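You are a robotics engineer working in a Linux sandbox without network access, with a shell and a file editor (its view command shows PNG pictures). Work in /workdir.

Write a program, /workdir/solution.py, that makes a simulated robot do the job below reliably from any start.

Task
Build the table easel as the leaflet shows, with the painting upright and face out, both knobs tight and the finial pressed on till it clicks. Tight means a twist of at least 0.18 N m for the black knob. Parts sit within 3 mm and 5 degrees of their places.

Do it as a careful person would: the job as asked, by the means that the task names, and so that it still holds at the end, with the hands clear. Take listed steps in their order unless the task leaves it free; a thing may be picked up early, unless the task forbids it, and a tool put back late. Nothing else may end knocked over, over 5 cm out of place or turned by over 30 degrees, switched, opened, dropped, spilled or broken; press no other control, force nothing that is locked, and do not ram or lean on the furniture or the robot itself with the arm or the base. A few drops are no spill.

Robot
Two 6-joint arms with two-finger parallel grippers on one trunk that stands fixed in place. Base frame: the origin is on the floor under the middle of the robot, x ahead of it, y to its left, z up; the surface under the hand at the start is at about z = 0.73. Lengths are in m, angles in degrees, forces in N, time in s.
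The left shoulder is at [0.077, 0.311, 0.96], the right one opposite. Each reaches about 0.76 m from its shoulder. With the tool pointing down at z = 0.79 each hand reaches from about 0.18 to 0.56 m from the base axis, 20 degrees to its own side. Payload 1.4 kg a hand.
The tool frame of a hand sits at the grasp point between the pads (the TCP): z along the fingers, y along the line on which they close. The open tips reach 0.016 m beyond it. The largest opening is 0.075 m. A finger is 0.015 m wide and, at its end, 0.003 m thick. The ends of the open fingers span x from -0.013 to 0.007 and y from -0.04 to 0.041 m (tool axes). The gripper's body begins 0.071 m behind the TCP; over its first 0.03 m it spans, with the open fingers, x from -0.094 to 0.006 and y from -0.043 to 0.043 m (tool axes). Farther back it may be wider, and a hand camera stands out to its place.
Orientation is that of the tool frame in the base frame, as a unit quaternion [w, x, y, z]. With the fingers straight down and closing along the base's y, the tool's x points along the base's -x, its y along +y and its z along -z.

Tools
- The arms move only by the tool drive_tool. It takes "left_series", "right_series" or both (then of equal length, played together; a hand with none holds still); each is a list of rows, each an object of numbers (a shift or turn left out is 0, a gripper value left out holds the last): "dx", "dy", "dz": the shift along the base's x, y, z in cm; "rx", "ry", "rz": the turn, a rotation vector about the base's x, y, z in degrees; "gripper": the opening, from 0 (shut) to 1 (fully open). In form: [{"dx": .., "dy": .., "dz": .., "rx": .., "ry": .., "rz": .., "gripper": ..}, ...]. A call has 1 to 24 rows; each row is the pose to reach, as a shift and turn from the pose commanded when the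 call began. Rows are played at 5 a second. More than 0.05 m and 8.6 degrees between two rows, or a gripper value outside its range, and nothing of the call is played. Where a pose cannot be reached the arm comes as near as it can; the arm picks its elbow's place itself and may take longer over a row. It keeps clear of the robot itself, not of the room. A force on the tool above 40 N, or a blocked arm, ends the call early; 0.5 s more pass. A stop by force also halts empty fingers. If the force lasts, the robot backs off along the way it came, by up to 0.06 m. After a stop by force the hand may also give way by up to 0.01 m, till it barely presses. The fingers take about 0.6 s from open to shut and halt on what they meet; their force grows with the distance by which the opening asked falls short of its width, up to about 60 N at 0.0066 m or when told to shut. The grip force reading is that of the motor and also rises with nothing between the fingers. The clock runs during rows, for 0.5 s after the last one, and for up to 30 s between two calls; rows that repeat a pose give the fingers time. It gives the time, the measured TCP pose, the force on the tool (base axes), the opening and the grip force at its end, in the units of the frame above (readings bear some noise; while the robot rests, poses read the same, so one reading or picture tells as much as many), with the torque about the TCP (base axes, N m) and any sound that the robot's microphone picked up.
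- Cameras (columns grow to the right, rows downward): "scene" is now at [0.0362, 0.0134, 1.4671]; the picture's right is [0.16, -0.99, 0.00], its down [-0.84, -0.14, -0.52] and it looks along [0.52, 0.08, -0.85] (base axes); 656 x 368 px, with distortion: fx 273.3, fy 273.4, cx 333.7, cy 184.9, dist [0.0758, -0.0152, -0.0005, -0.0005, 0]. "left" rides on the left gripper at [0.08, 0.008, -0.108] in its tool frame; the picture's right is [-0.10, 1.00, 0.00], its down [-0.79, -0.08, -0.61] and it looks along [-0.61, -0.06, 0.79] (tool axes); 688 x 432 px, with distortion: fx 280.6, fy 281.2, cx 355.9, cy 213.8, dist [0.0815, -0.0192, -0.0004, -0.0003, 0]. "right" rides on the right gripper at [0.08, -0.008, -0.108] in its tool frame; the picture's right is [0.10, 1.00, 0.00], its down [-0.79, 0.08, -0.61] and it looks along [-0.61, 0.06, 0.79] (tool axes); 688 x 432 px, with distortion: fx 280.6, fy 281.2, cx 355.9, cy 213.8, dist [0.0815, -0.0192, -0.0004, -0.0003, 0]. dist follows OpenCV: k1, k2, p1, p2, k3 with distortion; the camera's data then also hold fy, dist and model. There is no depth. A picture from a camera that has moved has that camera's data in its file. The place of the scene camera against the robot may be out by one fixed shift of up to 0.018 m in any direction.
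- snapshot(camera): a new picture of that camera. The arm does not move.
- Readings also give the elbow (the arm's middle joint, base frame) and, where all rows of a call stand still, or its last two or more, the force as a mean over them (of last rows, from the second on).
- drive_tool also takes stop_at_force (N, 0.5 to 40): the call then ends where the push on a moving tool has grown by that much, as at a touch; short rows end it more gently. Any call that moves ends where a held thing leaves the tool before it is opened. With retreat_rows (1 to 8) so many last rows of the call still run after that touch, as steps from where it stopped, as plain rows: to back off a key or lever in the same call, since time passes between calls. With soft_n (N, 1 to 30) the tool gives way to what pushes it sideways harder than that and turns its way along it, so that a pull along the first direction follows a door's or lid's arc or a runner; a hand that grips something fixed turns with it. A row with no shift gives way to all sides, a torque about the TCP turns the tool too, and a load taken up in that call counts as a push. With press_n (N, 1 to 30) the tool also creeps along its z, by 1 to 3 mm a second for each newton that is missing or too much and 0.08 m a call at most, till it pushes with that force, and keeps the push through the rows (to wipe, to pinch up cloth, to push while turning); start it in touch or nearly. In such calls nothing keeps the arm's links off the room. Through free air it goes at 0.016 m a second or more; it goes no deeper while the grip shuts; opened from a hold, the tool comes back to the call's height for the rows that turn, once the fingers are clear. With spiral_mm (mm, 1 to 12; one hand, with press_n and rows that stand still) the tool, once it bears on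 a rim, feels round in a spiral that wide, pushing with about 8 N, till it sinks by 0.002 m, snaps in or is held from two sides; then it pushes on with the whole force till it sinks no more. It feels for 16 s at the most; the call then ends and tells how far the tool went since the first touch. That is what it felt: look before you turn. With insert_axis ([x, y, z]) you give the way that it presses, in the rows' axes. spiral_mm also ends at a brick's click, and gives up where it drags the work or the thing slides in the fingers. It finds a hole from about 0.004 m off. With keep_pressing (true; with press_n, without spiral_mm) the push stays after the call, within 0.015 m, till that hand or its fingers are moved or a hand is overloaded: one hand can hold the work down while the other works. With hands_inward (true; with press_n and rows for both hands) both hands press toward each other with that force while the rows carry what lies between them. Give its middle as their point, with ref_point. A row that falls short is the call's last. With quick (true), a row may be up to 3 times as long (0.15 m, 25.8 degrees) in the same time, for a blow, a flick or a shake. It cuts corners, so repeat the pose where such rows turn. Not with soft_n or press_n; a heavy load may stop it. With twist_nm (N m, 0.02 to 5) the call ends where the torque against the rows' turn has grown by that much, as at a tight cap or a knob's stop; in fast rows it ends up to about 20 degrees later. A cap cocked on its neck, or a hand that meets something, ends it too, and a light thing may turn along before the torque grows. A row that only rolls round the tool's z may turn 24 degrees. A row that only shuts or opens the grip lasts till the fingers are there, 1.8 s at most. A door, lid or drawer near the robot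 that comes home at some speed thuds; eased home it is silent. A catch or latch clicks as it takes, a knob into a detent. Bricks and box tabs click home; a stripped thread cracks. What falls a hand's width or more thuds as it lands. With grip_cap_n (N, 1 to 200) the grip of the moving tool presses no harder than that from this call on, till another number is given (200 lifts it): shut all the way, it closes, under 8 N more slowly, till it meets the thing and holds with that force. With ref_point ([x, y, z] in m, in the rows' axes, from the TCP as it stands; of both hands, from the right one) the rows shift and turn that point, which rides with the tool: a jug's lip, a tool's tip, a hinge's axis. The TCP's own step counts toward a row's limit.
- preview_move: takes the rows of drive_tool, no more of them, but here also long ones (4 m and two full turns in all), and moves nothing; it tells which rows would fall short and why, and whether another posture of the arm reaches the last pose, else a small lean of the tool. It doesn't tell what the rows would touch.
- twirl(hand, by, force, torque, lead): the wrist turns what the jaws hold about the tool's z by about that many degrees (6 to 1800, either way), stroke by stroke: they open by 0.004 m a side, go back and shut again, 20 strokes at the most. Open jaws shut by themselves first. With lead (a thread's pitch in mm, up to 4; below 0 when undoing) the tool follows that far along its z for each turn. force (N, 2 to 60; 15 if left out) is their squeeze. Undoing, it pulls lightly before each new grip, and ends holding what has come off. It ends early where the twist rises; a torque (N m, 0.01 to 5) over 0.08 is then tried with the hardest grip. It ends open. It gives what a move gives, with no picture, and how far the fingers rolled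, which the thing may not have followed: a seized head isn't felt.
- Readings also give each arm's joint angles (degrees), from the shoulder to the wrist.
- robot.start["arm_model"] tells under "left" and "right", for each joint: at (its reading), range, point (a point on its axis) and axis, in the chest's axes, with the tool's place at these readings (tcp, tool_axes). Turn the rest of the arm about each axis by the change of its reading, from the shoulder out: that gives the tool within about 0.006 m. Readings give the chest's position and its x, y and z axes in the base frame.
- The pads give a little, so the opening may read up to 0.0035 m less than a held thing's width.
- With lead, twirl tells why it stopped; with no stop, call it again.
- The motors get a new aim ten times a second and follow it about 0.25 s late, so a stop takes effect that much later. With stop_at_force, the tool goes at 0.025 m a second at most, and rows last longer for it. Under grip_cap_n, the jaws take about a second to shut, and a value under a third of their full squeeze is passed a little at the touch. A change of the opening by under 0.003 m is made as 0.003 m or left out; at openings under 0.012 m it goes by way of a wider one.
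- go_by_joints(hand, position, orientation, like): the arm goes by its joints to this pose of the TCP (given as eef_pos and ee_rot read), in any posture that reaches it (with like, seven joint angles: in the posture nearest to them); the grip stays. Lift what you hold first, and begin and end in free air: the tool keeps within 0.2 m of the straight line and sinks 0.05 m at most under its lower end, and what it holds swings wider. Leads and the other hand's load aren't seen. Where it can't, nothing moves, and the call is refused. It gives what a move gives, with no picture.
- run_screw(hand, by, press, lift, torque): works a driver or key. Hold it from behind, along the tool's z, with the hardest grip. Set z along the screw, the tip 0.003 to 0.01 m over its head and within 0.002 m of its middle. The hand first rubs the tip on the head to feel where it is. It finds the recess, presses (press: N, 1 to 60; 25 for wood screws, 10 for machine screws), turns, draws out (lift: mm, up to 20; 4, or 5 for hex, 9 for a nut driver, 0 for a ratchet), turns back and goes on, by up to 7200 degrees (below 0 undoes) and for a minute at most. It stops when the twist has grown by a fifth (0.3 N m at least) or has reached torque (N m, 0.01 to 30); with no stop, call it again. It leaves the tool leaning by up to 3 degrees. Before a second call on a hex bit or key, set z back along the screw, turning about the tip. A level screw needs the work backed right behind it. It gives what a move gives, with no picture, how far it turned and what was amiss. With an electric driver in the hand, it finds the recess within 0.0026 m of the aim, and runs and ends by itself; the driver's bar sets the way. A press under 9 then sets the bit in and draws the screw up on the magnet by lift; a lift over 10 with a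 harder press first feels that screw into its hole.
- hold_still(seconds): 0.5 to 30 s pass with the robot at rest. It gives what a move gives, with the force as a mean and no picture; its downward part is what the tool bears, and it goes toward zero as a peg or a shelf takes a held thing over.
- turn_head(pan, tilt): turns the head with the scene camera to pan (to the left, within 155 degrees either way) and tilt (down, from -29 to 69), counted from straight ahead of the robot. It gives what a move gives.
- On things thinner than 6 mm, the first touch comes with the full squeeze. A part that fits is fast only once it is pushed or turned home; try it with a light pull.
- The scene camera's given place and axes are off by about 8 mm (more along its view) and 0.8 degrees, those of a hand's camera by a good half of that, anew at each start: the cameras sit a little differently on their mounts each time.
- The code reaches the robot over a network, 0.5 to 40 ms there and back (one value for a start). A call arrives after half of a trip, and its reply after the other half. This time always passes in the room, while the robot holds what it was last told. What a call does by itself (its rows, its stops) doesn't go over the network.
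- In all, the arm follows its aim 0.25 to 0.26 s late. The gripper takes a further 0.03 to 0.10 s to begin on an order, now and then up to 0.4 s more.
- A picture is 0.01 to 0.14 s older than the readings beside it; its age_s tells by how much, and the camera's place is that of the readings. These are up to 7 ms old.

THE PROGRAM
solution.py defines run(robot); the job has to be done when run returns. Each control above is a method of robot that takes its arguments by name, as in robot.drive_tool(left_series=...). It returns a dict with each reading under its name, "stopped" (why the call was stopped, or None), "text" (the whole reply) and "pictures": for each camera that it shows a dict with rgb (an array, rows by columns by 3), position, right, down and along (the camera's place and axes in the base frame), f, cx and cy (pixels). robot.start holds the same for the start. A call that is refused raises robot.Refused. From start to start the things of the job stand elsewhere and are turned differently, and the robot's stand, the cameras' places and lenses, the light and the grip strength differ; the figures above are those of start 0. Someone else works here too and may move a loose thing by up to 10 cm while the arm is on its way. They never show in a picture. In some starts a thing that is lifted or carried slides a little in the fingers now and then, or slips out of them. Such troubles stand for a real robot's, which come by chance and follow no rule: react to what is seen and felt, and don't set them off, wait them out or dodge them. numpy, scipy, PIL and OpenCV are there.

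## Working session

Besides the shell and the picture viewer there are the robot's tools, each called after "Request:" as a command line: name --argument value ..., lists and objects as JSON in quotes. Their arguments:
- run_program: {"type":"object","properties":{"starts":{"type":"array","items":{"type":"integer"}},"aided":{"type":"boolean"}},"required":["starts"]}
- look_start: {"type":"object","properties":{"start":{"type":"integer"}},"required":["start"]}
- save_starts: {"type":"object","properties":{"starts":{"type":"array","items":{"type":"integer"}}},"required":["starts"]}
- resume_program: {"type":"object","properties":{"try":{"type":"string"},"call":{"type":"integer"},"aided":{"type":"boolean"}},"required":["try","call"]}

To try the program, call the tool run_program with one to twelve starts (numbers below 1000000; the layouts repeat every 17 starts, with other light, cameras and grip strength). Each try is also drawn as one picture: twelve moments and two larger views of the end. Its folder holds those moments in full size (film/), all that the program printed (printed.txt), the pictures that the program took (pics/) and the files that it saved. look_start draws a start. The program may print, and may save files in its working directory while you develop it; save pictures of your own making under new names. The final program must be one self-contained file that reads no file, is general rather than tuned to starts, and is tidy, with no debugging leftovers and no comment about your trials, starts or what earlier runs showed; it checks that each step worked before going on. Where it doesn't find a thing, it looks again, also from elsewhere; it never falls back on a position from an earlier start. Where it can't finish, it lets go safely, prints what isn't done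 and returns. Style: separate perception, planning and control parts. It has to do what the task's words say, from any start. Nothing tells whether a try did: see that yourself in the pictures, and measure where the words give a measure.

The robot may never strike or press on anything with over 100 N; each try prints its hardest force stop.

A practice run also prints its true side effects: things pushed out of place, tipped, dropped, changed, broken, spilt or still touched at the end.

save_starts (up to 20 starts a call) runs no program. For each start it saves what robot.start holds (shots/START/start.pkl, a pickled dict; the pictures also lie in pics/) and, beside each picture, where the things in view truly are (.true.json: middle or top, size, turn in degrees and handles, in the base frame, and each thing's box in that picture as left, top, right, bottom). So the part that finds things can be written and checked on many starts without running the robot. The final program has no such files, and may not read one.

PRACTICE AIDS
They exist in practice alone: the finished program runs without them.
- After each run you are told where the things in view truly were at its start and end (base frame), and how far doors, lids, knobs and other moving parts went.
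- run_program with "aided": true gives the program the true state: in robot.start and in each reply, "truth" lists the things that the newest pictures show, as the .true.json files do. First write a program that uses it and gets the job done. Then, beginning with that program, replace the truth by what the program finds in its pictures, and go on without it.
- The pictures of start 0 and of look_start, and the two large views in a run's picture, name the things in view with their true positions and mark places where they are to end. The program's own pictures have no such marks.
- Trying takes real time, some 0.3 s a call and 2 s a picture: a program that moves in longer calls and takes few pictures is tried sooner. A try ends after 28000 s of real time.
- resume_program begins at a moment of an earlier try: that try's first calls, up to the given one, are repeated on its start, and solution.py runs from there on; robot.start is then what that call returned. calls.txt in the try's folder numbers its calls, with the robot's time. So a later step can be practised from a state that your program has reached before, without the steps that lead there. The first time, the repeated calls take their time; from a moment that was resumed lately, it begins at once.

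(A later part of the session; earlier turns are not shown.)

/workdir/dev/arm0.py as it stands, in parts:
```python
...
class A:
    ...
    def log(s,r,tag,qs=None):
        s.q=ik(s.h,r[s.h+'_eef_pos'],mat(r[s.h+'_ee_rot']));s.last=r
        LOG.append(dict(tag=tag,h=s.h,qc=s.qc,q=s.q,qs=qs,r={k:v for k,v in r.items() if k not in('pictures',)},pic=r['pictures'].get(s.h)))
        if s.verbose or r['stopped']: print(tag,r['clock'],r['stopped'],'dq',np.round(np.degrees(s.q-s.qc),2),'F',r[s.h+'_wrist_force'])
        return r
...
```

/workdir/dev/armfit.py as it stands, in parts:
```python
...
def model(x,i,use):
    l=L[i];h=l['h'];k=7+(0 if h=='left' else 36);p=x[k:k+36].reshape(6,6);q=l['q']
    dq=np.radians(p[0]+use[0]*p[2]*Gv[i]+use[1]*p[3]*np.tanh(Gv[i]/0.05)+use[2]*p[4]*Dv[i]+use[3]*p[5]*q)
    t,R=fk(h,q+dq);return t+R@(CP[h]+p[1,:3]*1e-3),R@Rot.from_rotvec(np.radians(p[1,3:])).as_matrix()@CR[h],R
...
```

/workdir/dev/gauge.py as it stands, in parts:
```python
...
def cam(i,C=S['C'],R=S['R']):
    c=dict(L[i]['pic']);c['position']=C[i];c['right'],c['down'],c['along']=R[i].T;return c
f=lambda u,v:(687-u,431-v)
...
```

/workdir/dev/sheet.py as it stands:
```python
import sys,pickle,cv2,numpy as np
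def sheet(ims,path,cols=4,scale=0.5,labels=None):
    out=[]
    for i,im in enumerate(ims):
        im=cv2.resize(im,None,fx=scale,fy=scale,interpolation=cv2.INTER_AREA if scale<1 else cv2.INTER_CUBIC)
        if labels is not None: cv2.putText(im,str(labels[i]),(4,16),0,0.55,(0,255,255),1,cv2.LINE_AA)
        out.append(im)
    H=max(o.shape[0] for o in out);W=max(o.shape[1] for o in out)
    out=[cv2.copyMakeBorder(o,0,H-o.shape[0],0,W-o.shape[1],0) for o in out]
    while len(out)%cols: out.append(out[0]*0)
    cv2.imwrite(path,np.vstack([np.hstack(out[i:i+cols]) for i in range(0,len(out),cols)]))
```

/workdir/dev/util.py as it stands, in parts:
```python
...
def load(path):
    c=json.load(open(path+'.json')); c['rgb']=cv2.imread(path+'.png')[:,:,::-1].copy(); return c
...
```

View /tmp/a0.png

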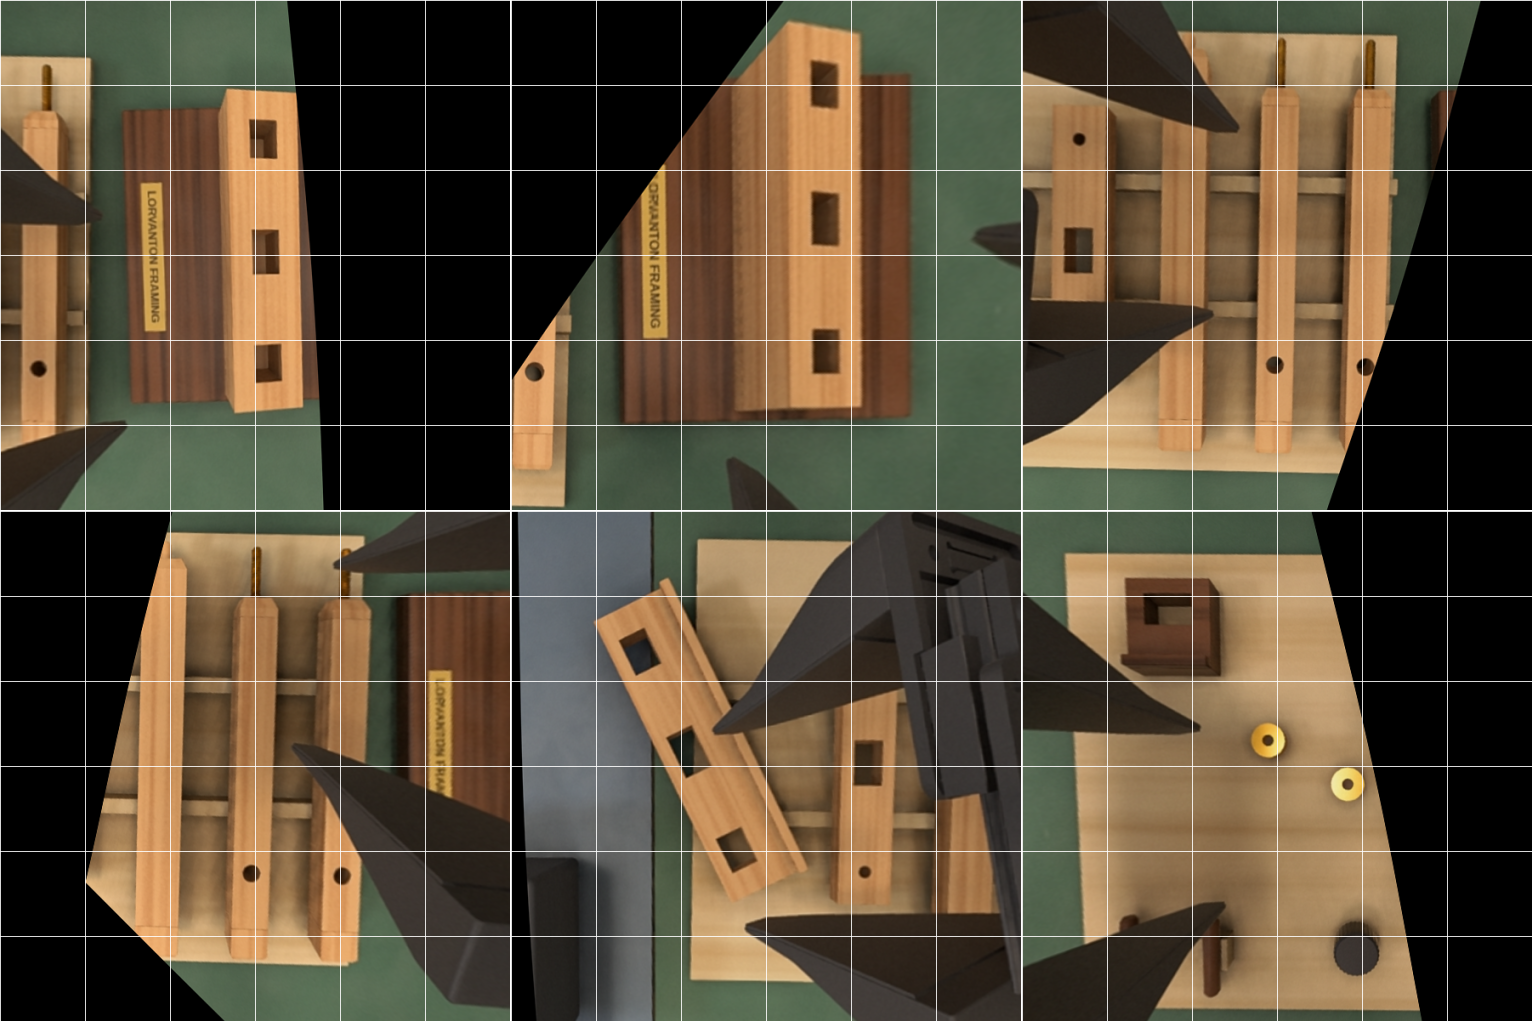

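```bash
cd /workdir/dev; mkdir -p src; cat > src/a_geometry.py <<'EOF'
import itertools
import math

import cv2
import numpy as np
from scipy.spatial import ConvexHull
from scipy.spatial.transform import Rotation

# ======================================================================
# Geometry: poses are 4 x 4 matrices, lengths in m, angles in radians
# ======================================================================

MM = 0.001
DEG = math.pi / 180
X, Y, Z = np.eye(3)


def unit(v):
    v = np.asarray(v, float)
    return v / np.maximum(np.linalg.norm(v, axis=-1, keepdims=True), 1e-12)


def pose(R=None, p=(0, 0, 0)):
    T = np.eye(4)
    if R is not None:
        T[:3, :3] = R
    T[:3, 3] = p
    return T


def shift(x=0.0, y=0.0, z=0.0):
    return pose(None, (x, y, z))


def turn(rotvec):
    return pose(cv2.Rodrigues(np.asarray(rotvec, float))[0])


def turn_x(a):
    c, s = math.cos(a), math.sin(a)
    return np.array([[1, 0, 0, 0], [0, c, -s, 0], [0, s, c, 0], [0, 0, 0, 1]])


def turn_y(a):
    c, s = math.cos(a), math.sin(a)
    return np.array([[c, 0, s, 0], [0, 1, 0, 0], [-s, 0, c, 0], [0, 0, 0, 1]])


def turn_z(a):
    c, s = math.cos(a), math.sin(a)
    return np.array([[c, -s, 0, 0], [s, c, 0, 0], [0, 0, 1, 0], [0, 0, 0, 1]])


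def inverse(T):
    return pose(T[:3, :3].T, -T[:3, :3].T @ T[:3, 3])


def apply(T, points):
    return np.asarray(points, float) @ T[:3, :3].T + T[:3, 3]


def rotvec(T):
    return Rotation.from_matrix(T[:3, :3]).as_rotvec()


def nudge(delta):
    """The pose of a small step: three shifts, then a rotation vector."""
    T = turn(delta[3:6])
    T[:3, 3] = delta[:3]
    return T


def step_between(A, B):
    """The step, in A's own axes, that leads from pose A to pose B."""
    D = inverse(A) @ B
    return np.r_[D[:3, 3], rotvec(D)]


def blend(A, B, t):
    return A @ nudge(step_between(A, B) * t)


def skew(v):
    return np.array([[0, -v[2], v[1]], [v[2], 0, -v[0]], [-v[1], v[0], 0]])


def adjoint(T):
    """Maps a step in T's own axes to the same motion in the outer axes."""
    R = T[:3, :3]
    A = np.zeros((6, 6))
    A[:3, :3] = A[3:, 3:] = R
    A[:3, 3:] = skew(T[:3, 3]) @ R
    return A


def frame(z, x_hint, p=(0, 0, 0)):
    """The pose with this z axis whose x axis is nearest to x_hint."""
    z = unit(z)
    y = unit(np.cross(z, x_hint))
    return pose(np.c_[np.cross(y, z), y, z], p)


def angle_between(a, b):
    return math.acos(min(1.0, max(-1.0, float(unit(a) @ unit(b)))))


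def heading(T):
    return math.atan2(T[1, 0], T[0, 0])


def wrap(a):
    return (a + math.pi) % (2 * math.pi) - math.pi


def from_quaternion(q, p):
    return pose(Rotation.from_quat([q[1], q[2], q[3], q[0]]).as_matrix(), p)


EOF
cat > src/b_shapes.py <<'EOF'
# ======================================================================
# Shapes: the edges that a camera sees, and the convex solids that hide them
# ======================================================================

def rectangle(width, depth, z, x=0.0, y=0.0):
    return np.array([[x + i * width / 2, y + j * depth / 2, z]
                     for i, j in ((1, -1), (1, 1), (-1, 1), (-1, -1))]) * MM


def circle(diameter, z, x=0.0, y=0.0, sides=24):
    a = np.arange(sides) * 2 * math.pi / sides
    r = diameter / 2 * (1 + (math.pi / sides) ** 2 / 3)
    return np.c_[x + r * np.cos(a), y + r * np.sin(a), np.full(sides, z)] * MM


def hull_planes(points):
    planes = ConvexHull(points).equations
    return planes[np.unique(planes.round(5), axis=0, return_index=True)[1]]


class Shape:
    """A part's model. Its pieces are given as stacks of rings, in mm."""

    def __init__(self):
        self.start, self.end = np.zeros((0, 3)), np.zeros((0, 3))
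        self.face_a, self.face_b = np.zeros((0, 3)), np.zeros((0, 3))
        self.sharp, self.line = np.zeros(0, bool), np.zeros(0, int)
        self.trust = np.zeros(0)
        self.solids = []
        self.corners = np.zeros((0, 3))

    def _edges(self, start, end, face_a, face_b, sharp, trust, one_line):
        n = len(start)
        first = self.line.max() + 1 if len(self.line) else 0
        self.start, self.end = np.r_[self.start, start], np.r_[self.end, end]
        self.face_a = np.r_[self.face_a, np.broadcast_to(face_a, (n, 3))]
        self.face_b = np.r_[self.face_b, np.broadcast_to(face_b, (n, 3))]
        self.sharp = np.r_[self.sharp, np.broadcast_to(sharp, n)]
        self.trust = np.r_[self.trust, np.broadcast_to(trust, n)]
        self.line = np.r_[self.line, first + (np.arange(n) * 4 // n if one_line else np.arange(n))]

    @staticmethod
    def _sides(lower, upper):
        return unit(np.cross(np.roll(lower + upper, -1, 0) - lower - upper, upper - lower))

    def body(self, rings, at=np.eye(4), ends=(1, 1), trust=1.0):
        """A convex piece; `ends` tells how far to trust its two end rims."""
        rings = [apply(at, r) for r in rings]
        is_round = len(rings[0]) > 4
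        sides = [self._sides(a, b) for a, b in zip(rings, rings[1:])]
        for a, b, n in zip(rings, rings[1:], sides):
            self._edges(a, b, np.roll(n, 1, 0), n, not is_round, trust, is_round)
        faces = [-at[:3, 2]] + sides + [at[:3, 2]]
        rims = [ends[0]] + [1] * (len(rings) - 2) + [ends[1]]
        for ring, a, b, rim in zip(rings, faces, faces[1:], rims):
            if np.any(rim):
                crease = np.sum(a * b * np.ones_like(ring), axis=1) < math.cos(50 * DEG)
                self._edges(ring, np.roll(ring, -1, 0), a, b, crease, np.multiply(rim, trust), is_round)
        points = np.concatenate([r[::2] if is_round else r for r in rings])
        self.solids.append((hull_planes(points), []))
        self.corners = np.r_[self.corners, points]
        return self

    def hole(self, lower, upper, at=np.eye(4), open_ends=(True, True)):
        """A hole through the last piece."""
        lower, upper = apply(at, lower), apply(at, upper)
        wall = -self._sides(lower, upper)
        for ring, out, is_open in zip((lower, upper), (-at[:3, 2], at[:3, 2]), open_ends):
            if is_open:
                self._edges(ring, np.roll(ring, -1, 0), wall, out, True, 1.0, len(ring) > 4)
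        every = 2 if len(lower) > 4 else 1
        self.solids[-1][1].append(hull_planes(np.r_[lower[::every], upper[::every]]))
        return self

    def mark(self, ring, trust=1.0):
        """A flat outline on an upward face."""
        self._edges(ring, np.roll(ring, -1, 0), Z, Z, True, trust, False)
        return self

    def block(self, width, depth, z0, z1, x=0.0, y=0.0, **options):
        return self.body([rectangle(width, depth, z, x, y) for z in (z0, z1)], **options)

    def lathe(self, profile, **options):
        return self.body([circle(d, z) for z, d in profile], **options)

    def slot(self, width, depth, z0, z1, x=0.0, **options):
        return self.hole(rectangle(width, depth, z0, x), rectangle(width, depth, z1, x), **options)

    def bore(self, diameter, z0, z1, x=0.0, **options):
        return self.hole(circle(diameter, z0, x), circle(diameter, z1, x), **options)

    def hides(self, eye, points):
        """Which of the points (own axes) lie behind this shape, seen from the eye."""
        rays = points - eye
        reach = np.linalg.norm(rays, axis=1)
        hidden = np.zeros(len(points), bool)

        def span(planes, rays, enter, leave):
            slope = rays @ planes[:, :3].T
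            slope[np.abs(slope) < 1e-12] = 1e-12
            t = -(planes[:, :3] @ eye + planes[:, 3]) / slope
            return (np.maximum(enter, np.where(slope < 0, t, -np.inf).max(1)),
                    np.minimum(leave, np.where(slope > 0, t, np.inf).min(1)))

        for planes, holes in self.solids:
            enter, leave = span(planes, rays, 0.0, 1.0)
            inside = leave - enter
            hit = np.flatnonzero(inside > 0)
            for hole in holes if len(hit) else ():
                a, b = span(hole, rays[hit], enter[hit], leave[hit])
                inside[hit] -= np.maximum(b - a, 0)
            hidden |= inside * reach > 0.6 * MM
        return hidden


EOF
cat > models0.py <<'EOF'
DIM=dict(lean=10,plate_t=12,plate_w=200,plate_d=170,label_y=-65,label_w=100,label_d=15,beam_y=7,beam_z=48,beam_l=186,beam_w=40,pitch=65,
 b_hu=23,b_hm=27,b_hd=17,up_w=22,bar_t=16,mast_w=26,foot_c=1.5,foot_h=2,up_len=220,up_tap=8,up_topw=14,up_topd=10,stud_d=6,up_tot=250,peg_z=50,peg_hole=10.6,
 mast_len=242,mast_tap=8,mast_topw=18,mast_topd=10,dowel_d=8,mast_tot=252,
 led_l=188,led_w=50,led_back=16,led_t=15,led_h=21,lip_w=5,lip_l=188,l_hu=23,l_hm=27,l_hd=17,
 rail_l=172,rail_w=32,rail_t=14,r_hm=27,r_hd=17,r_bore=7,
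 ho_l=48,ho_w=50,ho_back=16,ho_t=14,ho_h=20,ho_lipw=5,ho_lipl=48,h_hm=27,h_hd=17,
 peg_l=48,peg_d=10,peg_c=1.5,col_d=20,col_t=9,col_b=6.6,knob_d=28,knob_t=16,knob_c=1.2,
 f_d0=19,f_z1=12,f_z2=14.5,f_d2=14,f_z3=20.5,f_d3=24,f_z4=27,f_z5=33,f_d5=16,f_z6=37,f_d6=4,
 pa_l=170,pa_t=16,pa_h=110,rb_l=300,rb_w=290,rb_t=6,rib_y=38,rib_w=8,rib_l=300,fb_l=280,fb_w=290,fb_t=6)
def make(name,d):
    class O: pass
    o=O();o.__dict__.update(d);S=Shape()
    if name=='base':
        S.block(o.plate_w,o.plate_d,0,o.plate_t,ends=(0.3,0.5),trust=0.6).mark(rectangle(o.label_w,o.label_d,o.plate_t+0.3,0,o.label_y))
        at=shift(0,o.beam_y*MM,o.beam_z*MM)@turn_x(-o.lean*DEG)
        S.block(o.beam_l,o.beam_w,-42,0,at=at,ends=(0,1))
        for x,w in((-o.pitch,o.b_hu),(0,o.b_hm),(o.pitch,o.b_hu)): S.slot(w,o.b_hd,-20,0,x,at=at,open_ends=(False,True))
    elif name=='upright':
        w,t=o.up_w,o.bar_t
        S.body([rectangle(w-2*o.foot_c,t-2*o.foot_c,0),rectangle(w,t,o.foot_h),rectangle(w,t,o.up_len-o.up_tap),rectangle(o.up_topw,o.up_topd,o.up_len)])
        S.bore(o.peg_hole,-t/2,t/2,at=shift(z=o.peg_z*MM)@turn_x(90*DEG))
        S.lathe([(o.up_len,o.stud_d),(o.up_tot-1,o.stud_d),(o.up_tot,o.stud_d-2)],ends=(0,1))
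    elif name=='mast':
        w,t=o.mast_w,o.bar_t
        S.body([rectangle(w-2*o.foot_c,t-2*o.foot_c,0),rectangle(w,t,o.foot_h),rectangle(w,t,o.mast_len-o.mast_tap),rectangle(o.mast_topw,o.mast_topd,o.mast_len)])
        S.lathe([(o.mast_len,o.dowel_d),(o.mast_tot-1.5,o.dowel_d),(o.mast_tot,o.dowel_d-3)],ends=(0,1))
    elif name=='ledge':
        S.block(o.led_l,o.led_w,0,o.led_t,y=o.led_back-o.led_w/2,ends=(1,[1,1,1,0]))
        for x,w in((-o.pitch,o.l_hu),(0,o.l_hm),(o.pitch,o.l_hu)): S.slot(w,o.l_hd,0,o.led_t,x)
        S.block(o.lip_l,o.lip_w,o.led_t,o.led_h,y=o.led_back-o.led_w+o.lip_w/2,ends=(0,1),trust=0.6)
    elif name=='rail':
        S.block(o.rail_l,o.rail_w,0,o.rail_t).slot(o.r_hm,o.r_hd,0,o.rail_t).bore(o.r_bore,0,o.rail_t,o.pitch).bore(o.r_bore,0,o.rail_t,-o.pitch)
    elif name=='holder':
        S.block(o.ho_l,o.ho_w,0,o.ho_t,y=o.ho_back-o.ho_w/2,ends=([1,1,1,0],1)).slot(o.h_hm,o.h_hd,0,o.ho_t)
        S.block(o.ho_lipl,o.ho_lipw,o.ho_t-o.ho_h,0,y=o.ho_back-o.ho_w+o.ho_lipw/2,ends=(1,0),trust=0.6)
    elif name=='peg':
        l=o.peg_l/2;S.lathe([(-l,o.peg_d-2*o.peg_c),(-l+o.peg_c,o.peg_d),(l-o.peg_c,o.peg_d),(l,o.peg_d-2*o.peg_c)])
    elif name=='collar': S.lathe([(0,o.col_d),(o.col_t,o.col_d)]).bore(o.col_b,0,o.col_t)
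    elif name=='knob': S.lathe([(0,o.knob_d),(o.knob_t-o.knob_c,o.knob_d),(o.knob_t,o.knob_d-2*o.knob_c)])
    elif name=='finial':
        S.lathe([(0,o.f_d0),(o.f_z1,o.f_d0),(o.f_z2,o.f_d2)],ends=(1,0))
        S.lathe([(o.f_z2,o.f_d2),(o.f_z3,o.f_d3),(o.f_z4,o.f_d3),(o.f_z5,o.f_d5),(o.f_z6,o.f_d6)],ends=(0,1))
    elif name=='painting': S.block(o.pa_l,o.pa_t,0,o.pa_h,ends=(0.3,1))
    elif name=='tray':
        S.block(o.rb_l,o.rb_w,0,o.rb_t,ends=(0.3,1))
        for s in(1,-1):S.block(o.rib_l,o.rib_w,o.rb_t,14,y=s*o.rib_y,ends=(0,1),trust=0.5)
    elif name=='board': S.block(o.fb_l,o.fb_w,0,o.fb_t,ends=(0.3,1))
    return S
EOF
cat > src/d_edges.py <<'EOF'
# ======================================================================
# Perception, part 1: pictures, and where a model's edges lie in them
# ======================================================================

class Picture:
    """One picture with its lens; all points here are in the camera's axes."""

    def __init__(self, data):
        self.rgb = np.asarray(data["rgb"])
        self.height, self.width = self.rgb.shape[:2]
        self.focal = np.array([data["f"], data.get("fy", data["f"])], float)
        self.centre = np.array([data["cx"], data["cy"]], float)
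        self.dist = np.array(data.get("dist", np.zeros(5)), float)
        self.stated_pose = pose(
            Rotation.from_matrix(np.c_[data["right"], data["down"], data["along"]]).as_matrix(),
            data["position"])
        self._slopes = None

    def project(self, points):
        depth = np.maximum(points[..., 2], 1e-3)
        x, y = points[..., 0] / depth, points[..., 1] / depth
        k1, k2, p1, p2 = self.dist[:4]
        r2 = np.minimum(x * x + y * y, 3.0)
        gain = 1 + r2 * (k1 + k2 * r2)
        u = x * gain + 2 * p1 * x * y + p2 * (r2 + 2 * x * x)
        v = y * gain + 2 * p2 * x * y + p1 * (r2 + 2 * y * y)
        return np.stack([u, v], -1) * self.focal + self.centre

    def pixel_slopes(self, points):
        """How the pixels of the points change as the points move: n x 2 x 3."""
        here = self.project(points)
        return np.stack([(self.project(points + 1e-6 * e) - here) / 1e-6 for e in np.eye(3)], -1)

    def rays(self, pixels):
        lens = np.array([[self.focal[0], 0, self.centre[0]], [0, self.focal[1], self.centre[1]], [0, 0, 1]])
        flat = cv2.undistortPoints(np.asarray(pixels, float).reshape(-1, 1, 2), lens, self.dist)[:, 0]
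        return unit(np.c_[flat, np.ones(len(flat))])

    def inside(self, pixels, margin=4):
        return ((pixels[..., 0] > margin) & (pixels[..., 0] < self.width - 1 - margin)
                & (pixels[..., 1] > margin) & (pixels[..., 1] < self.height - 1 - margin))

    @staticmethod
    def read(image, pixels):
        """The image's values at an n x m x 2 array of pixel positions."""
        pixels = pixels.astype(np.float32)
        return cv2.remap(image, pixels[..., 0], pixels[..., 1], cv2.INTER_LINEAR,
                         borderMode=cv2.BORDER_REPLICATE)

    def slopes(self):
        """Relative changes of brightness and hue per pixel, along columns and rows."""
        if self._slopes is None:
            light = (self.rgb.astype(np.float32) / 255) ** EDGE_GAMMA
            light = cv2.GaussianBlur(light, (0, 0), 0.6)
            mix = np.array([[0.33, 0.5, 0.17], [0.9, -0.9, 0], [0.3, 0.3, -0.6]], np.float32)
            colour = light @ mix.T
            level = cv2.GaussianBlur(colour[..., 0], (0, 0), 4.0)[..., None] + 0.2 ** EDGE_GAMMA
            self._slopes = [cv2.Scharr(colour, cv2.CV_32F, *d) / (32 * EDGE_GAMMA * level)
                            for d in ((1, 0), (0, 1))]
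        return self._slopes


EDGE_GAMMA = 1.5
PROFILE_STEP = 0.5


class EdgeSamples:
    """Points along the visible edges of some shapes, as parallel arrays."""

    def __init__(self, **columns):
        self.__dict__.update(columns)

    def __len__(self):
        return len(self.owner)

    def pick(self, which):
        return EdgeSamples(**{k: v[which] for k, v in self.__dict__.items()})


def outline(picture, shape, T, spacing):
    """Points along those edges of a shape (at T in the camera's axes) that face the camera."""
    eye = inverse(T)[:3, 3]
    view = unit(eye - (shape.start + shape.end) / 2)
    facing_a, facing_b = np.sum(shape.face_a * view, 1), np.sum(shape.face_b * view, 1)
    contour = (facing_a > 0) != (facing_b > 0)
    edges = np.flatnonzero((contour | (shape.sharp & (facing_a > 0))) & (shape.trust > 0))
    a, b = apply(T, shape.start[edges]), apply(T, shape.end[edges])
    length = np.linalg.norm(np.cross(unit(a), unit(b)), axis=1) * picture.focal[0]
    count = np.floor(length / spacing + (edges * 0.618) % 1).astype(int)
    edge = np.repeat(edges, count)
    along = (np.arange(len(edge)) - np.repeat(np.cumsum(count) - count, count) + 0.5) / np.repeat(count, count)
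    run = shape.end[edge] - shape.start[edge]
    local = shape.start[edge] + run * along[:, None]
    point = apply(T, local)
    pixel = picture.project(point)
    tangent = unit(picture.project(point + unit(run) @ T[:3, :3].T * 1e-4) - pixel)
    away = np.where((facing_a[edge] < facing_b[edge])[:, None], shape.face_a[edge], shape.face_b[edge])
    samples = EdgeSamples(edge=edge, along=along, local=local, point=point, pixel=pixel,
                          normal=np.c_[tangent[:, 1], -tangent[:, 0]], contour=contour[edge],
                          far_face=away @ T[:3, :3].T, line=shape.line[edge], trust=shape.trust[edge],
                          owner=np.zeros(len(edge), int))
    return samples.pick((point[:, 2] > 0.02) & picture.inside(pixel))


def visible_edges(picture, placed, wanted, up, spacing=4.0):
    """Edge points of the wanted ones among the placed (shape, pose in camera axes) pairs."""
    parts = []
    for index in wanted:
        parts.append(outline(picture, *placed[index], spacing))
        parts[-1].owner[:] = index
    samples = EdgeSamples(**{k: np.concatenate([p.__dict__[k] for p in parts]) for k in parts[0].__dict__})
    seen = np.ones(len(samples), bool)
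    rays = unit(samples.point)
    reach = np.linalg.norm(samples.point, axis=1)
    aside = np.c_[samples.normal, np.zeros(len(samples))] * (2.5 * samples.point[:, 2:] / picture.focal[0])
    for index, (shape, T) in enumerate(placed):
        corners = apply(T, shape.corners)
        middle = (corners.min(0) + corners.max(0)) / 2
        radius = np.linalg.norm(corners - middle, axis=1).max() + 0.004
        near = seen & (np.linalg.norm(np.cross(rays, middle), axis=1) < radius)
        back = inverse(T)
        own = np.flatnonzero(near & (samples.owner == index))
        seen[own] &= ~shape.hides(back[:3, 3], samples.local[own])
        other = np.flatnonzero(near & (samples.owner != index))
        nearer = (1 - 0.002 / reach[other])[:, None]
        for side in (-1, 1) if len(other) else ():
            probe = (samples.point[other] + side * aside[other]) * nearer
            seen[other] &= ~shape.hides(back[:3, 3], apply(back, probe))
    samples = samples.pick(seen)
    samples.trust = samples.trust * np.where(samples.contour & (samples.far_face @ up < -0.8), 0.45, 1.0)
    samples.line = samples.line + 1000 * samples.owner
    return thin_out_crowded(samples, spacing)


def thin_out_crowded(samples, spacing):
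    """Edges that run side by side blur into one: drop inner ones, trust contours less."""
    pairs = cKDTree(samples.pixel).query_pairs(math.hypot(3.0, spacing * 0.6), output_type="ndarray")
    i, j = pairs.T
    gap = np.abs(np.sum((samples.pixel[i] - samples.pixel[j]) * samples.normal[i], 1))
    parallel = np.abs(np.sum(samples.normal[i] * samples.normal[j], 1)) > 0.94
    crowded = np.zeros(len(samples), bool)
    crowded[pairs[parallel & (gap < 3.0) & (gap > 0.5) & (samples.line[i] != samples.line[j])]] = True
    samples.trust = samples.trust * np.where(crowded, 0.5, 1.0)
    return samples.pick(~crowded | samples.contour)


def edge_profiles(picture, samples, reach):
    """Edge strength along each sample's normal, at offsets up to `reach` pixels."""
    offsets = np.arange(-reach, reach + 1e-6, PROFILE_STEP)
    normal = samples.normal[:, None]
    tangent = normal[..., ::-1] * (-1, 1)
    middle = samples.pixel[:, None] + offsets[:, None] * normal
    dx, dy = (sum(picture.read(slope, middle + k * tangent) for k in (-1.3, 0, 1.3)) / 3
              for slope in picture.slopes())
    across = np.linalg.norm(dx * normal[..., :1] + dy * normal[..., 1:], axis=2)
    lengthwise = np.linalg.norm(dx * tangent[..., :1] + dy * tangent[..., 1:], axis=2)
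    return offsets, np.maximum(across - 0.7 * lengthwise, 0) * picture.inside(middle, 1)


def edge_peaks(offsets, strength):
    """The crests of the profiles: (offset, strength) arrays, strength 0 where there is none."""
    left, mid, right = strength[:, :-2], strength[:, 1:-1], strength[:, 2:]
    crest = (mid > left) & (mid >= right)
    fine = 0.5 * (left - right) / np.minimum(left - 2 * mid + right, -1e-9)
    return offsets[1:-1] + np.clip(fine, -0.5, 0.5) * PROFILE_STEP, np.where(crest, mid, 0.0)


def nearest_edges(peaks, expected, scale):
    """Per sample the crest that best fits the expected offset: its offset and its quality (0 to 1)."""
    where, strength = peaks
    quality = strength ** 2 / (strength ** 2 + 0.02 ** 2)
    fit = quality * np.sqrt(strength) * np.exp(-0.5 * ((where - expected[:, None]) / scale) ** 2)
    best = fit.argmax(1)
    rows = np.arange(len(best))
    return where[rows, best], quality[rows, best]


EOF
sed -i 's/from scipy.spatial import ConvexHull/from scipy.spatial import ConvexHull, cKDTree/' src/a_geometry.py
cat > dimfit.py <<'EOF'
import pickle,sys
for f in ['src/a_geometry.py','src/b_shapes.py','src/d_edges.py','models0.py']: exec(open(f).read())
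from sheet import sheet
np.set_printoptions(precision=2,suppress=True,linewidth=170)
L=[l for l in pickle.load(open('../runs/008_start0/log.pkl','rb')) if l['pic'] and l['tag']=='snap']
S=pickle.load(open('sfm_008_start0.pkl','rb'));cnt=np.bincount(S['obs'][:,0].astype(int),minlength=len(L))
P=[Picture(l['pic']) for l in L]
cam0=[pose(S['R'][i],S['C'][i]) for i in range(len(L))];cams=[c.copy() for c in cam0]
def flat(x,y,z,yaw): return shift(x,y,z)@turn_z(yaw*DEG)
def lying(x,y,z,yaw,half): return flat(x,y,z,yaw)@turn_x(-90*DEG)@shift(z=-half)
G=shift(0.002,0,0.003)
OBJ=[('base',flat(.535,.11,.73,-178)),('upright',lying(.531,.245,.752,-91,.125)),('upright',lying(.532,.299,.752,-91,.125)),('mast',lying(.534,.355,.752,-91,.126)),
('ledge',flat(.539,.519,.744,26)@shift(y=0.009)),('rail',flat(.529,.418,.744,-1)),('tray',flat(.528,.373,.73,-91)),('board',flat(.533,-.209,.73,-90)),
('holder',flat(.63,-.139,.75,90)@turn_x(math.pi)@shift(y=0.009)),('peg',lying(.433,-.109,.749,-90,0)),('peg',lying(.433,-.159,.749,-90,0)),
('collar',flat(.539,-.242,.736,0)),('collar',flat(.565,-.194,.736,0)),('knob',flat(.592,-.267,.736,0)),('knob',flat(.436,-.248,.736,0)),
('finial',flat(.399,-.396,.741,69)@turn_x(-81*DEG)@shift(z=-0.0185)),('painting',flat(.533,-.309,.736,180))]
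names=[o[0] for o in OBJ];T=[G@o[1] for o in OBJ];T0=[t.copy() for t in T];dim=dict(DIM)
def draw(i,s=2):
    shapes={n:make(n,dim) for n in set(names)};ci=inverse(cams[i])
    E=visible_edges(P[i],[(shapes[n],ci@t) for n,t in zip(names,T)],range(len(T)),ci[:3,2],3)
    im=cv2.resize(P[i].rgb[:,:,::-1],None,fx=s,fy=s,interpolation=cv2.INTER_CUBIC)
    for u,t in zip(E.pixel,E.trust): cv2.circle(im,tuple((((u+0.5)*s-0.5)*16).astype(int)),12,(255,255,0) if t>0.7 else (255,0,255),-1,cv2.LINE_AA,4)
    return im[::-1,::-1].copy()
if __name__=='__main__':
    sheet([draw(i,1.5)[250:] for i in [0,35,21,31,49,57,43,40]],'/tmp/a0.png',2,0.75)
EOF
python3 dimfit.py
```

```text
(no output)
```

View /tmp/a0.png

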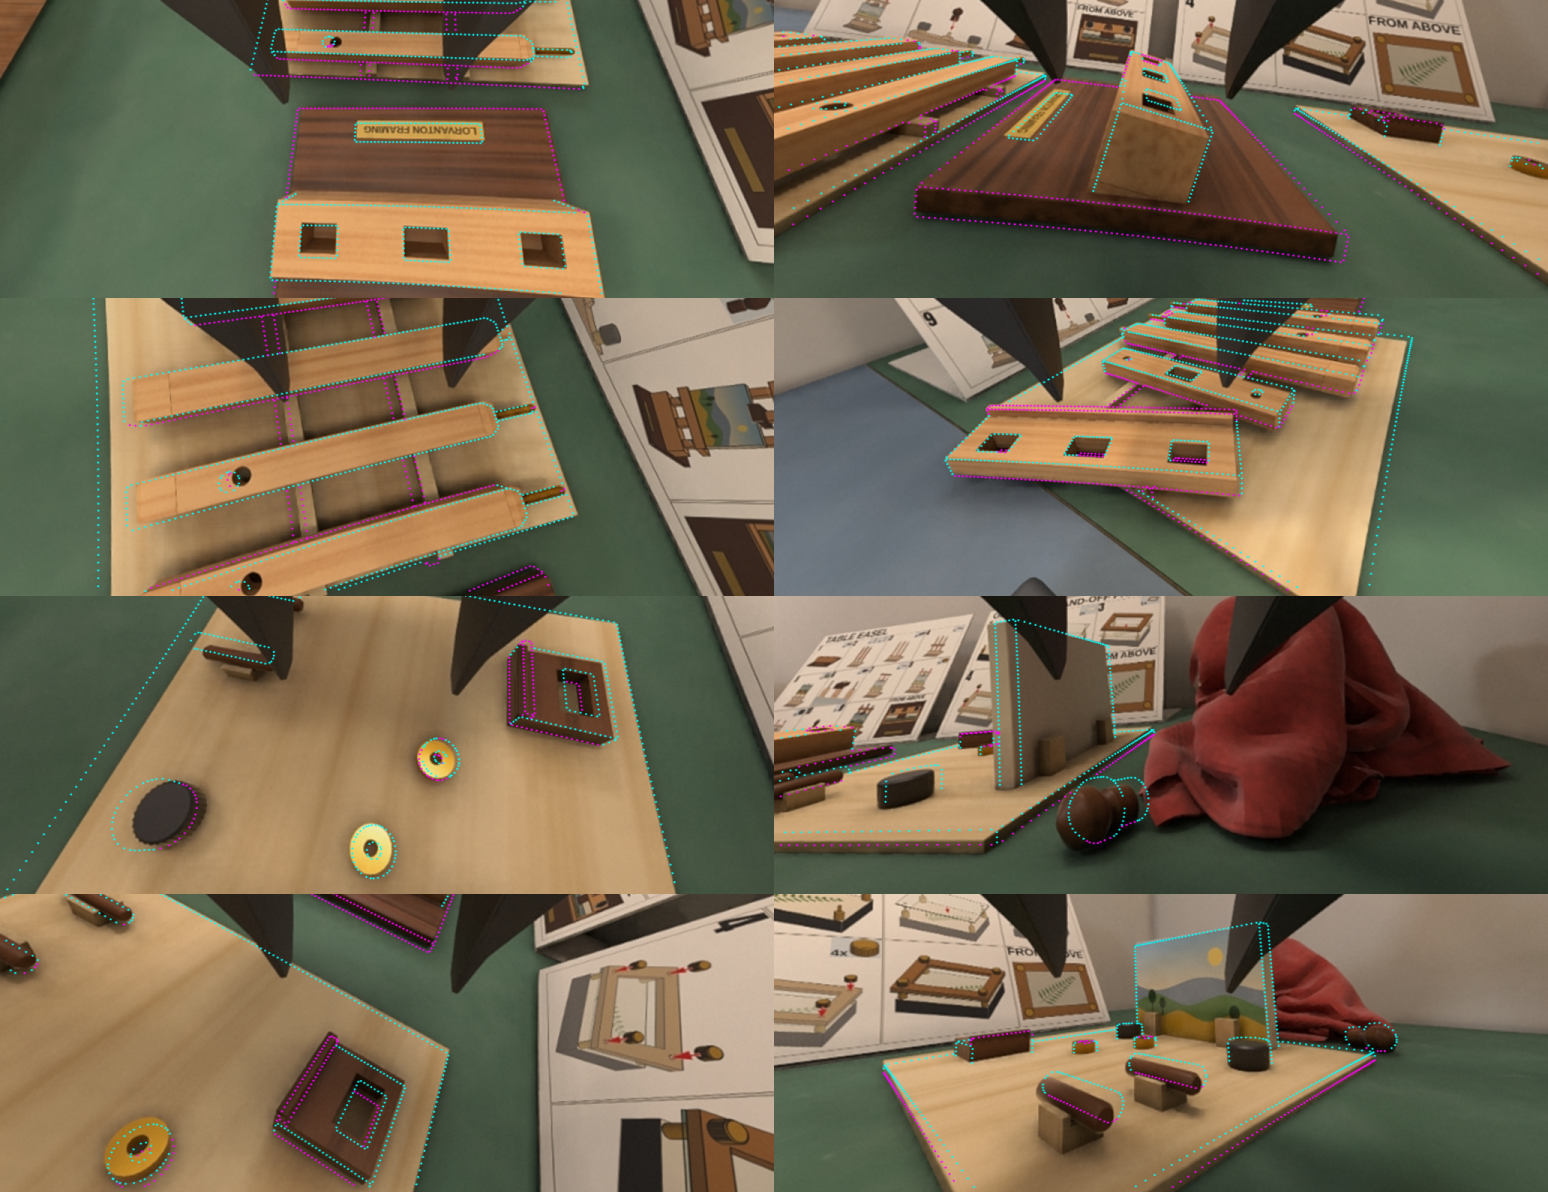

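```bash
cd /workdir/dev; cat > dimfit2.py <<'EOF'
exec(open('dimfit.py').read().split("if __name__")[0])
use=[i for i in range(len(L)) if cnt[i]>=30]
keys=list(dim);nk=len(keys);no=len(T);nc=len(use)
FIX=dict(plate_w=200,plate_d=170,up_tot=250,mast_tot=252,led_l=188,led_w=50,rail_l=172,pa_l=170,pa_h=110,peg_l=48,rb_l=300,rb_w=290,fb_l=280,fb_w=290)
sim=np.zeros(7);c0=np.array([0.53,0,0.75]);dev=np.zeros((len(L),6))
def setcams():
    for i in range(len(L)):
        c=cam0[i].copy();c[:3,3]=(c[:3,3]-c0)*(1+sim[6]);cams[i]=shift(*c0)@nudge(sim[:6])@c@nudge(dev[i])
T=[o[1] for o in OBJ];T0=[t.copy() for t in T];sim[:3]=-G[:3,3];setcams()
dep={}
for n in set(names):
    s0=make(n,dim)
    for k in keys:
        s1=make(n,{**dim,k:dim[k]+0.1})
        if not(np.allclose(s0.start,s1.start,atol=1e-7) and np.allclose(s0.end,s1.end,atol=1e-7)): dep.setdefault(n,[]).append(k)
N=7+6*nc+6*no+nk
for it,sc in enumerate([8,8,6,5,4,3,3,2,2,1.5,1.5,1.2,1,1,1,1]):
    shapes={n:make(n,dim) for n in set(names)};pert={n:{k:make(n,{**dim,k:dim[k]+0.01}) for k in dep[n]} for n in dep}
    H=np.zeros((N,N));g=np.zeros(N);allr=[]
    for ci_,i in enumerate(use):
        ci=inverse(cams[i]);E=visible_edges(P[i],[(shapes[n],ci@t) for n,t in zip(names,T)],range(no),ci[:3,2],4)
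        px=E.pixel.round().astype(int);E=E.pick((S['masks'][L[i]['h']][px[:,1],px[:,0]]>0)&(E.point[:,2]<0.45))
        if len(E)<5: continue
        d,ql=nearest_edges(edge_peaks(*edge_profiles(P[i],E,int(2*sc+2))),np.zeros(len(E)),sc)
        Jp=np.einsum('ni,nij->nj',E.normal,P[i].pixel_slopes(E.point))
        J=np.zeros((len(E),N));Jc=-np.c_[Jp,np.cross(E.point,Jp)];J[:,7+6*ci_:13+6*ci_]=Jc
        J[:,:6]=Jc@adjoint(ci@shift(*c0));J[:,6]=-Jp@(ci[:3,:3]@(cams[i][:3,3]-c0))
        for o in np.unique(E.owner):
            m=np.flatnonzero(E.owner==o);Jl=Jp[m]@(ci@T[o])[:3,:3];b=7+6*nc+6*o
            J[m,b:b+6]=np.c_[Jl,np.cross(E.local[m],Jl)]
            for k,s1 in pert[names[o]].items():
                e=E.edge[m];l1=s1.start[e]+(s1.end[e]-s1.start[e])*E.along[m,None]
                J[m,N-nk+keys.index(k)]=np.sum(Jl*(l1-E.local[m]),1)/0.01
        n_line=np.unique(E.line,return_inverse=True,return_counts=True);nl=n_line[2][n_line[1]]
        w=ql*E.trust**2/(0.25**2+nl*0.1**2)/(1+(d/(0.6*sc))**2)**2/max(1,sc/1.5)**2
        H+=J.T@(J*w[:,None]);g+=J.T@(w*d);allr.append(d[(ql>0.5)&(E.trust>0.9)])
    pw=np.r_[np.ones(7),np.tile([1/0.0005**2]*3+[1/0.002**2]*3,nc),np.tile([1/0.001**2]*3+[1/0.01**2]*3,no),[1/(0.1 if k in FIX else 0.4 if it<2 else 2)**2 for k in keys]]
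    fi=7+6*nc+6*names.index('finial');pw[fi:fi+6]/=9
    pr=np.r_[sim*0,dev[use].ravel(),np.concatenate([step_between(a,b) for a,b in zip(T0,T)]),[dim[k]-DIM[k] for k in keys]]
    Cv=np.linalg.inv(H+np.diag(pw));dx=Cv@(g-pw*pr)
    sim+=dx[:7];dev[use]+=dx[7:7+6*nc].reshape(-1,6);setcams()
    T=[t@nudge(dx[7+6*nc+6*o:13+6*nc+6*o]) for o,t in enumerate(T)]
    for j,k in enumerate(keys):dim[k]+=dx[N-nk+j]
    allr=np.concatenate(allr);print(sc,np.median(abs(allr)).round(3),sim*[1e3,1e3,1e3,57,57,57,100])
print(', '.join(f'{k}={dim[k]:.2f}({np.sqrt(Cv[N-nk+j,N-nk+j]):.2f})' for j,k in enumerate(keys)))
for n,a,b in zip(names,T0,T):print(n,step_between(a,b)*[1e3,1e3,1e3,57,57,57])
print(dev[use].std(0)*[1e3,1e3,1e3,57,57,57])
pickle.dump(dict(dim=dim,T=T,cams=cams,use=use,names=names),open('fit.pkl','wb'))
sheet([draw(i,1.5)[250:] for i in [0,35,21,31,49,57,43,40]],'/tmp/a0.png',2,0.75)
EOF
time python3 dimfit2.py
```

```text
8 2.136 [-1.89 -1.21 -3.27  0.13  0.73  0.2   0.23]
8 0.653 [-1.92 -1.59 -3.18  0.21  1.08  0.31  0.35]
6 0.303 [-1.93 -1.62 -3.16  0.24  1.25  0.36  0.42]
5 0.184 [-1.92 -1.61 -3.16  0.25  1.3   0.37  0.43]
4 0.15 [-1.91 -1.59 -3.17  0.24  1.31  0.37  0.44]
3 0.142 [-1.91 -1.58 -3.18  0.24  1.32  0.37  0.44]
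3 0.139 [-1.91 -1.57 -3.18  0.24  1.33  0.37  0.44]
2 0.138 [-1.91 -1.56 -3.19  0.24  1.33  0.37  0.43]
2 0.133 [-1.91 -1.56 -3.19  0.24  1.33  0.38  0.43]
1.5 0.132 [-1.91 -1.55 -3.19  0.24  1.33  0.38  0.43]
1.5 0.129 [-1.91 -1.55 -3.19  0.24  1.32  0.38  0.43]
1.2 0.128 [-1.91 -1.55 -3.19  0.24  1.32  0.37  0.43]
1 0.126 [-1.92 -1.56 -3.19  0.24  1.32  0.37  0.42]
1 0.125 [-1.92 -1.57 -3.18  0.24  1.32  0.37  0.41]
1 0.125 [-1.92 -1.57 -3.18  0.24  1.32  0.37  0.41]
1 0.124 [-1.92 -1.57 -3.18  0.24  1.32  0.37  0.41]
lean=9.74(0.05), plate_t=13.51(0.36), plate_w=199.84(0.08), plate_d=169.85(0.09), label_y=-65.97(0.08), label_w=100.36(0.08), label_d=14.28(0.04), beam_y=7.45(0.08), beam_z=47.25(0.36), beam_l=188.06(0.05), beam_w=41.96(0.03), pitch=66.04(0.02), b_hu=22.30(0.04), b_hm=26.22(0.06), b_hd=16.18(0.03), up_w=21.98(0.02), bar_t=15.68(0.03), mast_w=25.98(0.03), foot_c=1.46(0.02), foot_h=2.89(0.07), up_len=218.92(0.06), up_tap=6.67(0.08), up_topw=15.83(0.12), up_topd=10.08(0.12), stud_d=5.73(0.03), up_tot=249.98(0.06), peg_z=53.97(0.03), peg_hole=10.30(0.03), mast_len=241.04(0.11), mast_tap=6.65(0.16), mast_topw=19.85(0.23), mast_topd=10.04(0.21), dowel_d=8.04(0.11), mast_tot=252.03(0.08), led_l=188.12(0.07), led_w=49.89(0.05), led_back=17.00(0.05), led_t=13.74(0.07), led_h=20.44(0.08), lip_w=5.96(0.08), lip_l=187.84(0.13), l_hu=23.18(0.08), l_hm=27.15(0.12), l_hd=17.08(0.06), rail_l=171.93(0.05), rail_w=31.91(0.04), rail_t=13.74(0.05), r_hm=27.20(0.05), r_hd=17.13(0.05), r_bore=7.33(0.04), ho_l=47.70(0.04), ho_w=49.84(0.06), ho_back=16.93(0.05), ho_t=13.76(0.07), ho_h=19.50(0.08), ho_lipw=5.70(0.07), ho_lipl=47.09(0.12), h_hm=27.25(0.06), h_hd=17.28(0.06), peg_l=47.96(0.07), peg_d=9.43(0.04), peg_c=1.50(0.05), col_d=19.76(0.03), col_t=9.12(0.07), col_b=6.75(0.04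), knob_d=27.58(0.04), knob_t=15.33(0.10), knob_c=1.53(0.09), f_d0=18.00(0.11), f_z1=11.60(1.76), f_z2=13.94(1.12), f_d2=13.86(1.32), f_z3=21.97(0.21), f_d3=23.34(0.12), f_z4=27.20(0.27), f_z5=30.63(0.27), f_d5=19.69(0.46), f_z6=36.84(0.19), f_d6=4.26(0.49), pa_l=169.83(0.07), pa_t=15.50(0.06), pa_h=109.99(0.10), rb_l=300.12(0.07), rb_w=290.02(0.06), rb_t=5.86(0.04), rib_y=35.08(0.03), rib_w=9.85(0.06), rib_l=299.97(0.16), fb_l=280.08(0.08), fb_w=290.02(0.07), fb_t=5.00(0.26)
base [ 0.33 -0.38  0.16 -0.27 -0.   -0.31]
upright [-0.17  0.    0.19 -0.02 -0.17 -0.08]
upright [-0.24  0.01 -0.01 -0.01 -0.18 -0.  ]
mast [-0.24  0.02 -0.18 -0.02 -0.17  0.01]
ledge [ 0.15 -0.45  0.1  -0.06 -0.02  0.17]
rail [-0.31  0.76  0.08  0.09 -0.01  0.16]
tray [-0.66  0.09 -0.26  0.02  0.03  0.17]
board [ 0.05  0.    0.63  0.05 -0.04 -0.02]
holder [-0.05 -0.73  0.3  -0.01 -0.07  0.04]
peg [-0.01  0.07 -0.03  0.2   0.01  0.08]
peg [ 0.1   0.14 -0.07  0.02  0.27  0.11]
collar [ 0.12 -0.23 -0.26  0.19  0.26 -0.03]
collar [ 0.2  -0.19 -0.27  0.02 -0.02 -0.14]
knob [ 0.28 -0.38  0.45 -0.16  0.03  0.09]
knob [ 0.02 -0.3   0.56 -0.13 -0.1  -0.08]
finial [-0.77 -0.06 -0.09  0.01  3.33  0.17]
painting [-0.42  0.75 -0.66  0.16  0.09 -0.09]
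[0.44 0.4  0.51 0.06 0.07 0.05]
real	0m20.498s
user	0m37.415s
sys	0m0.299s
```

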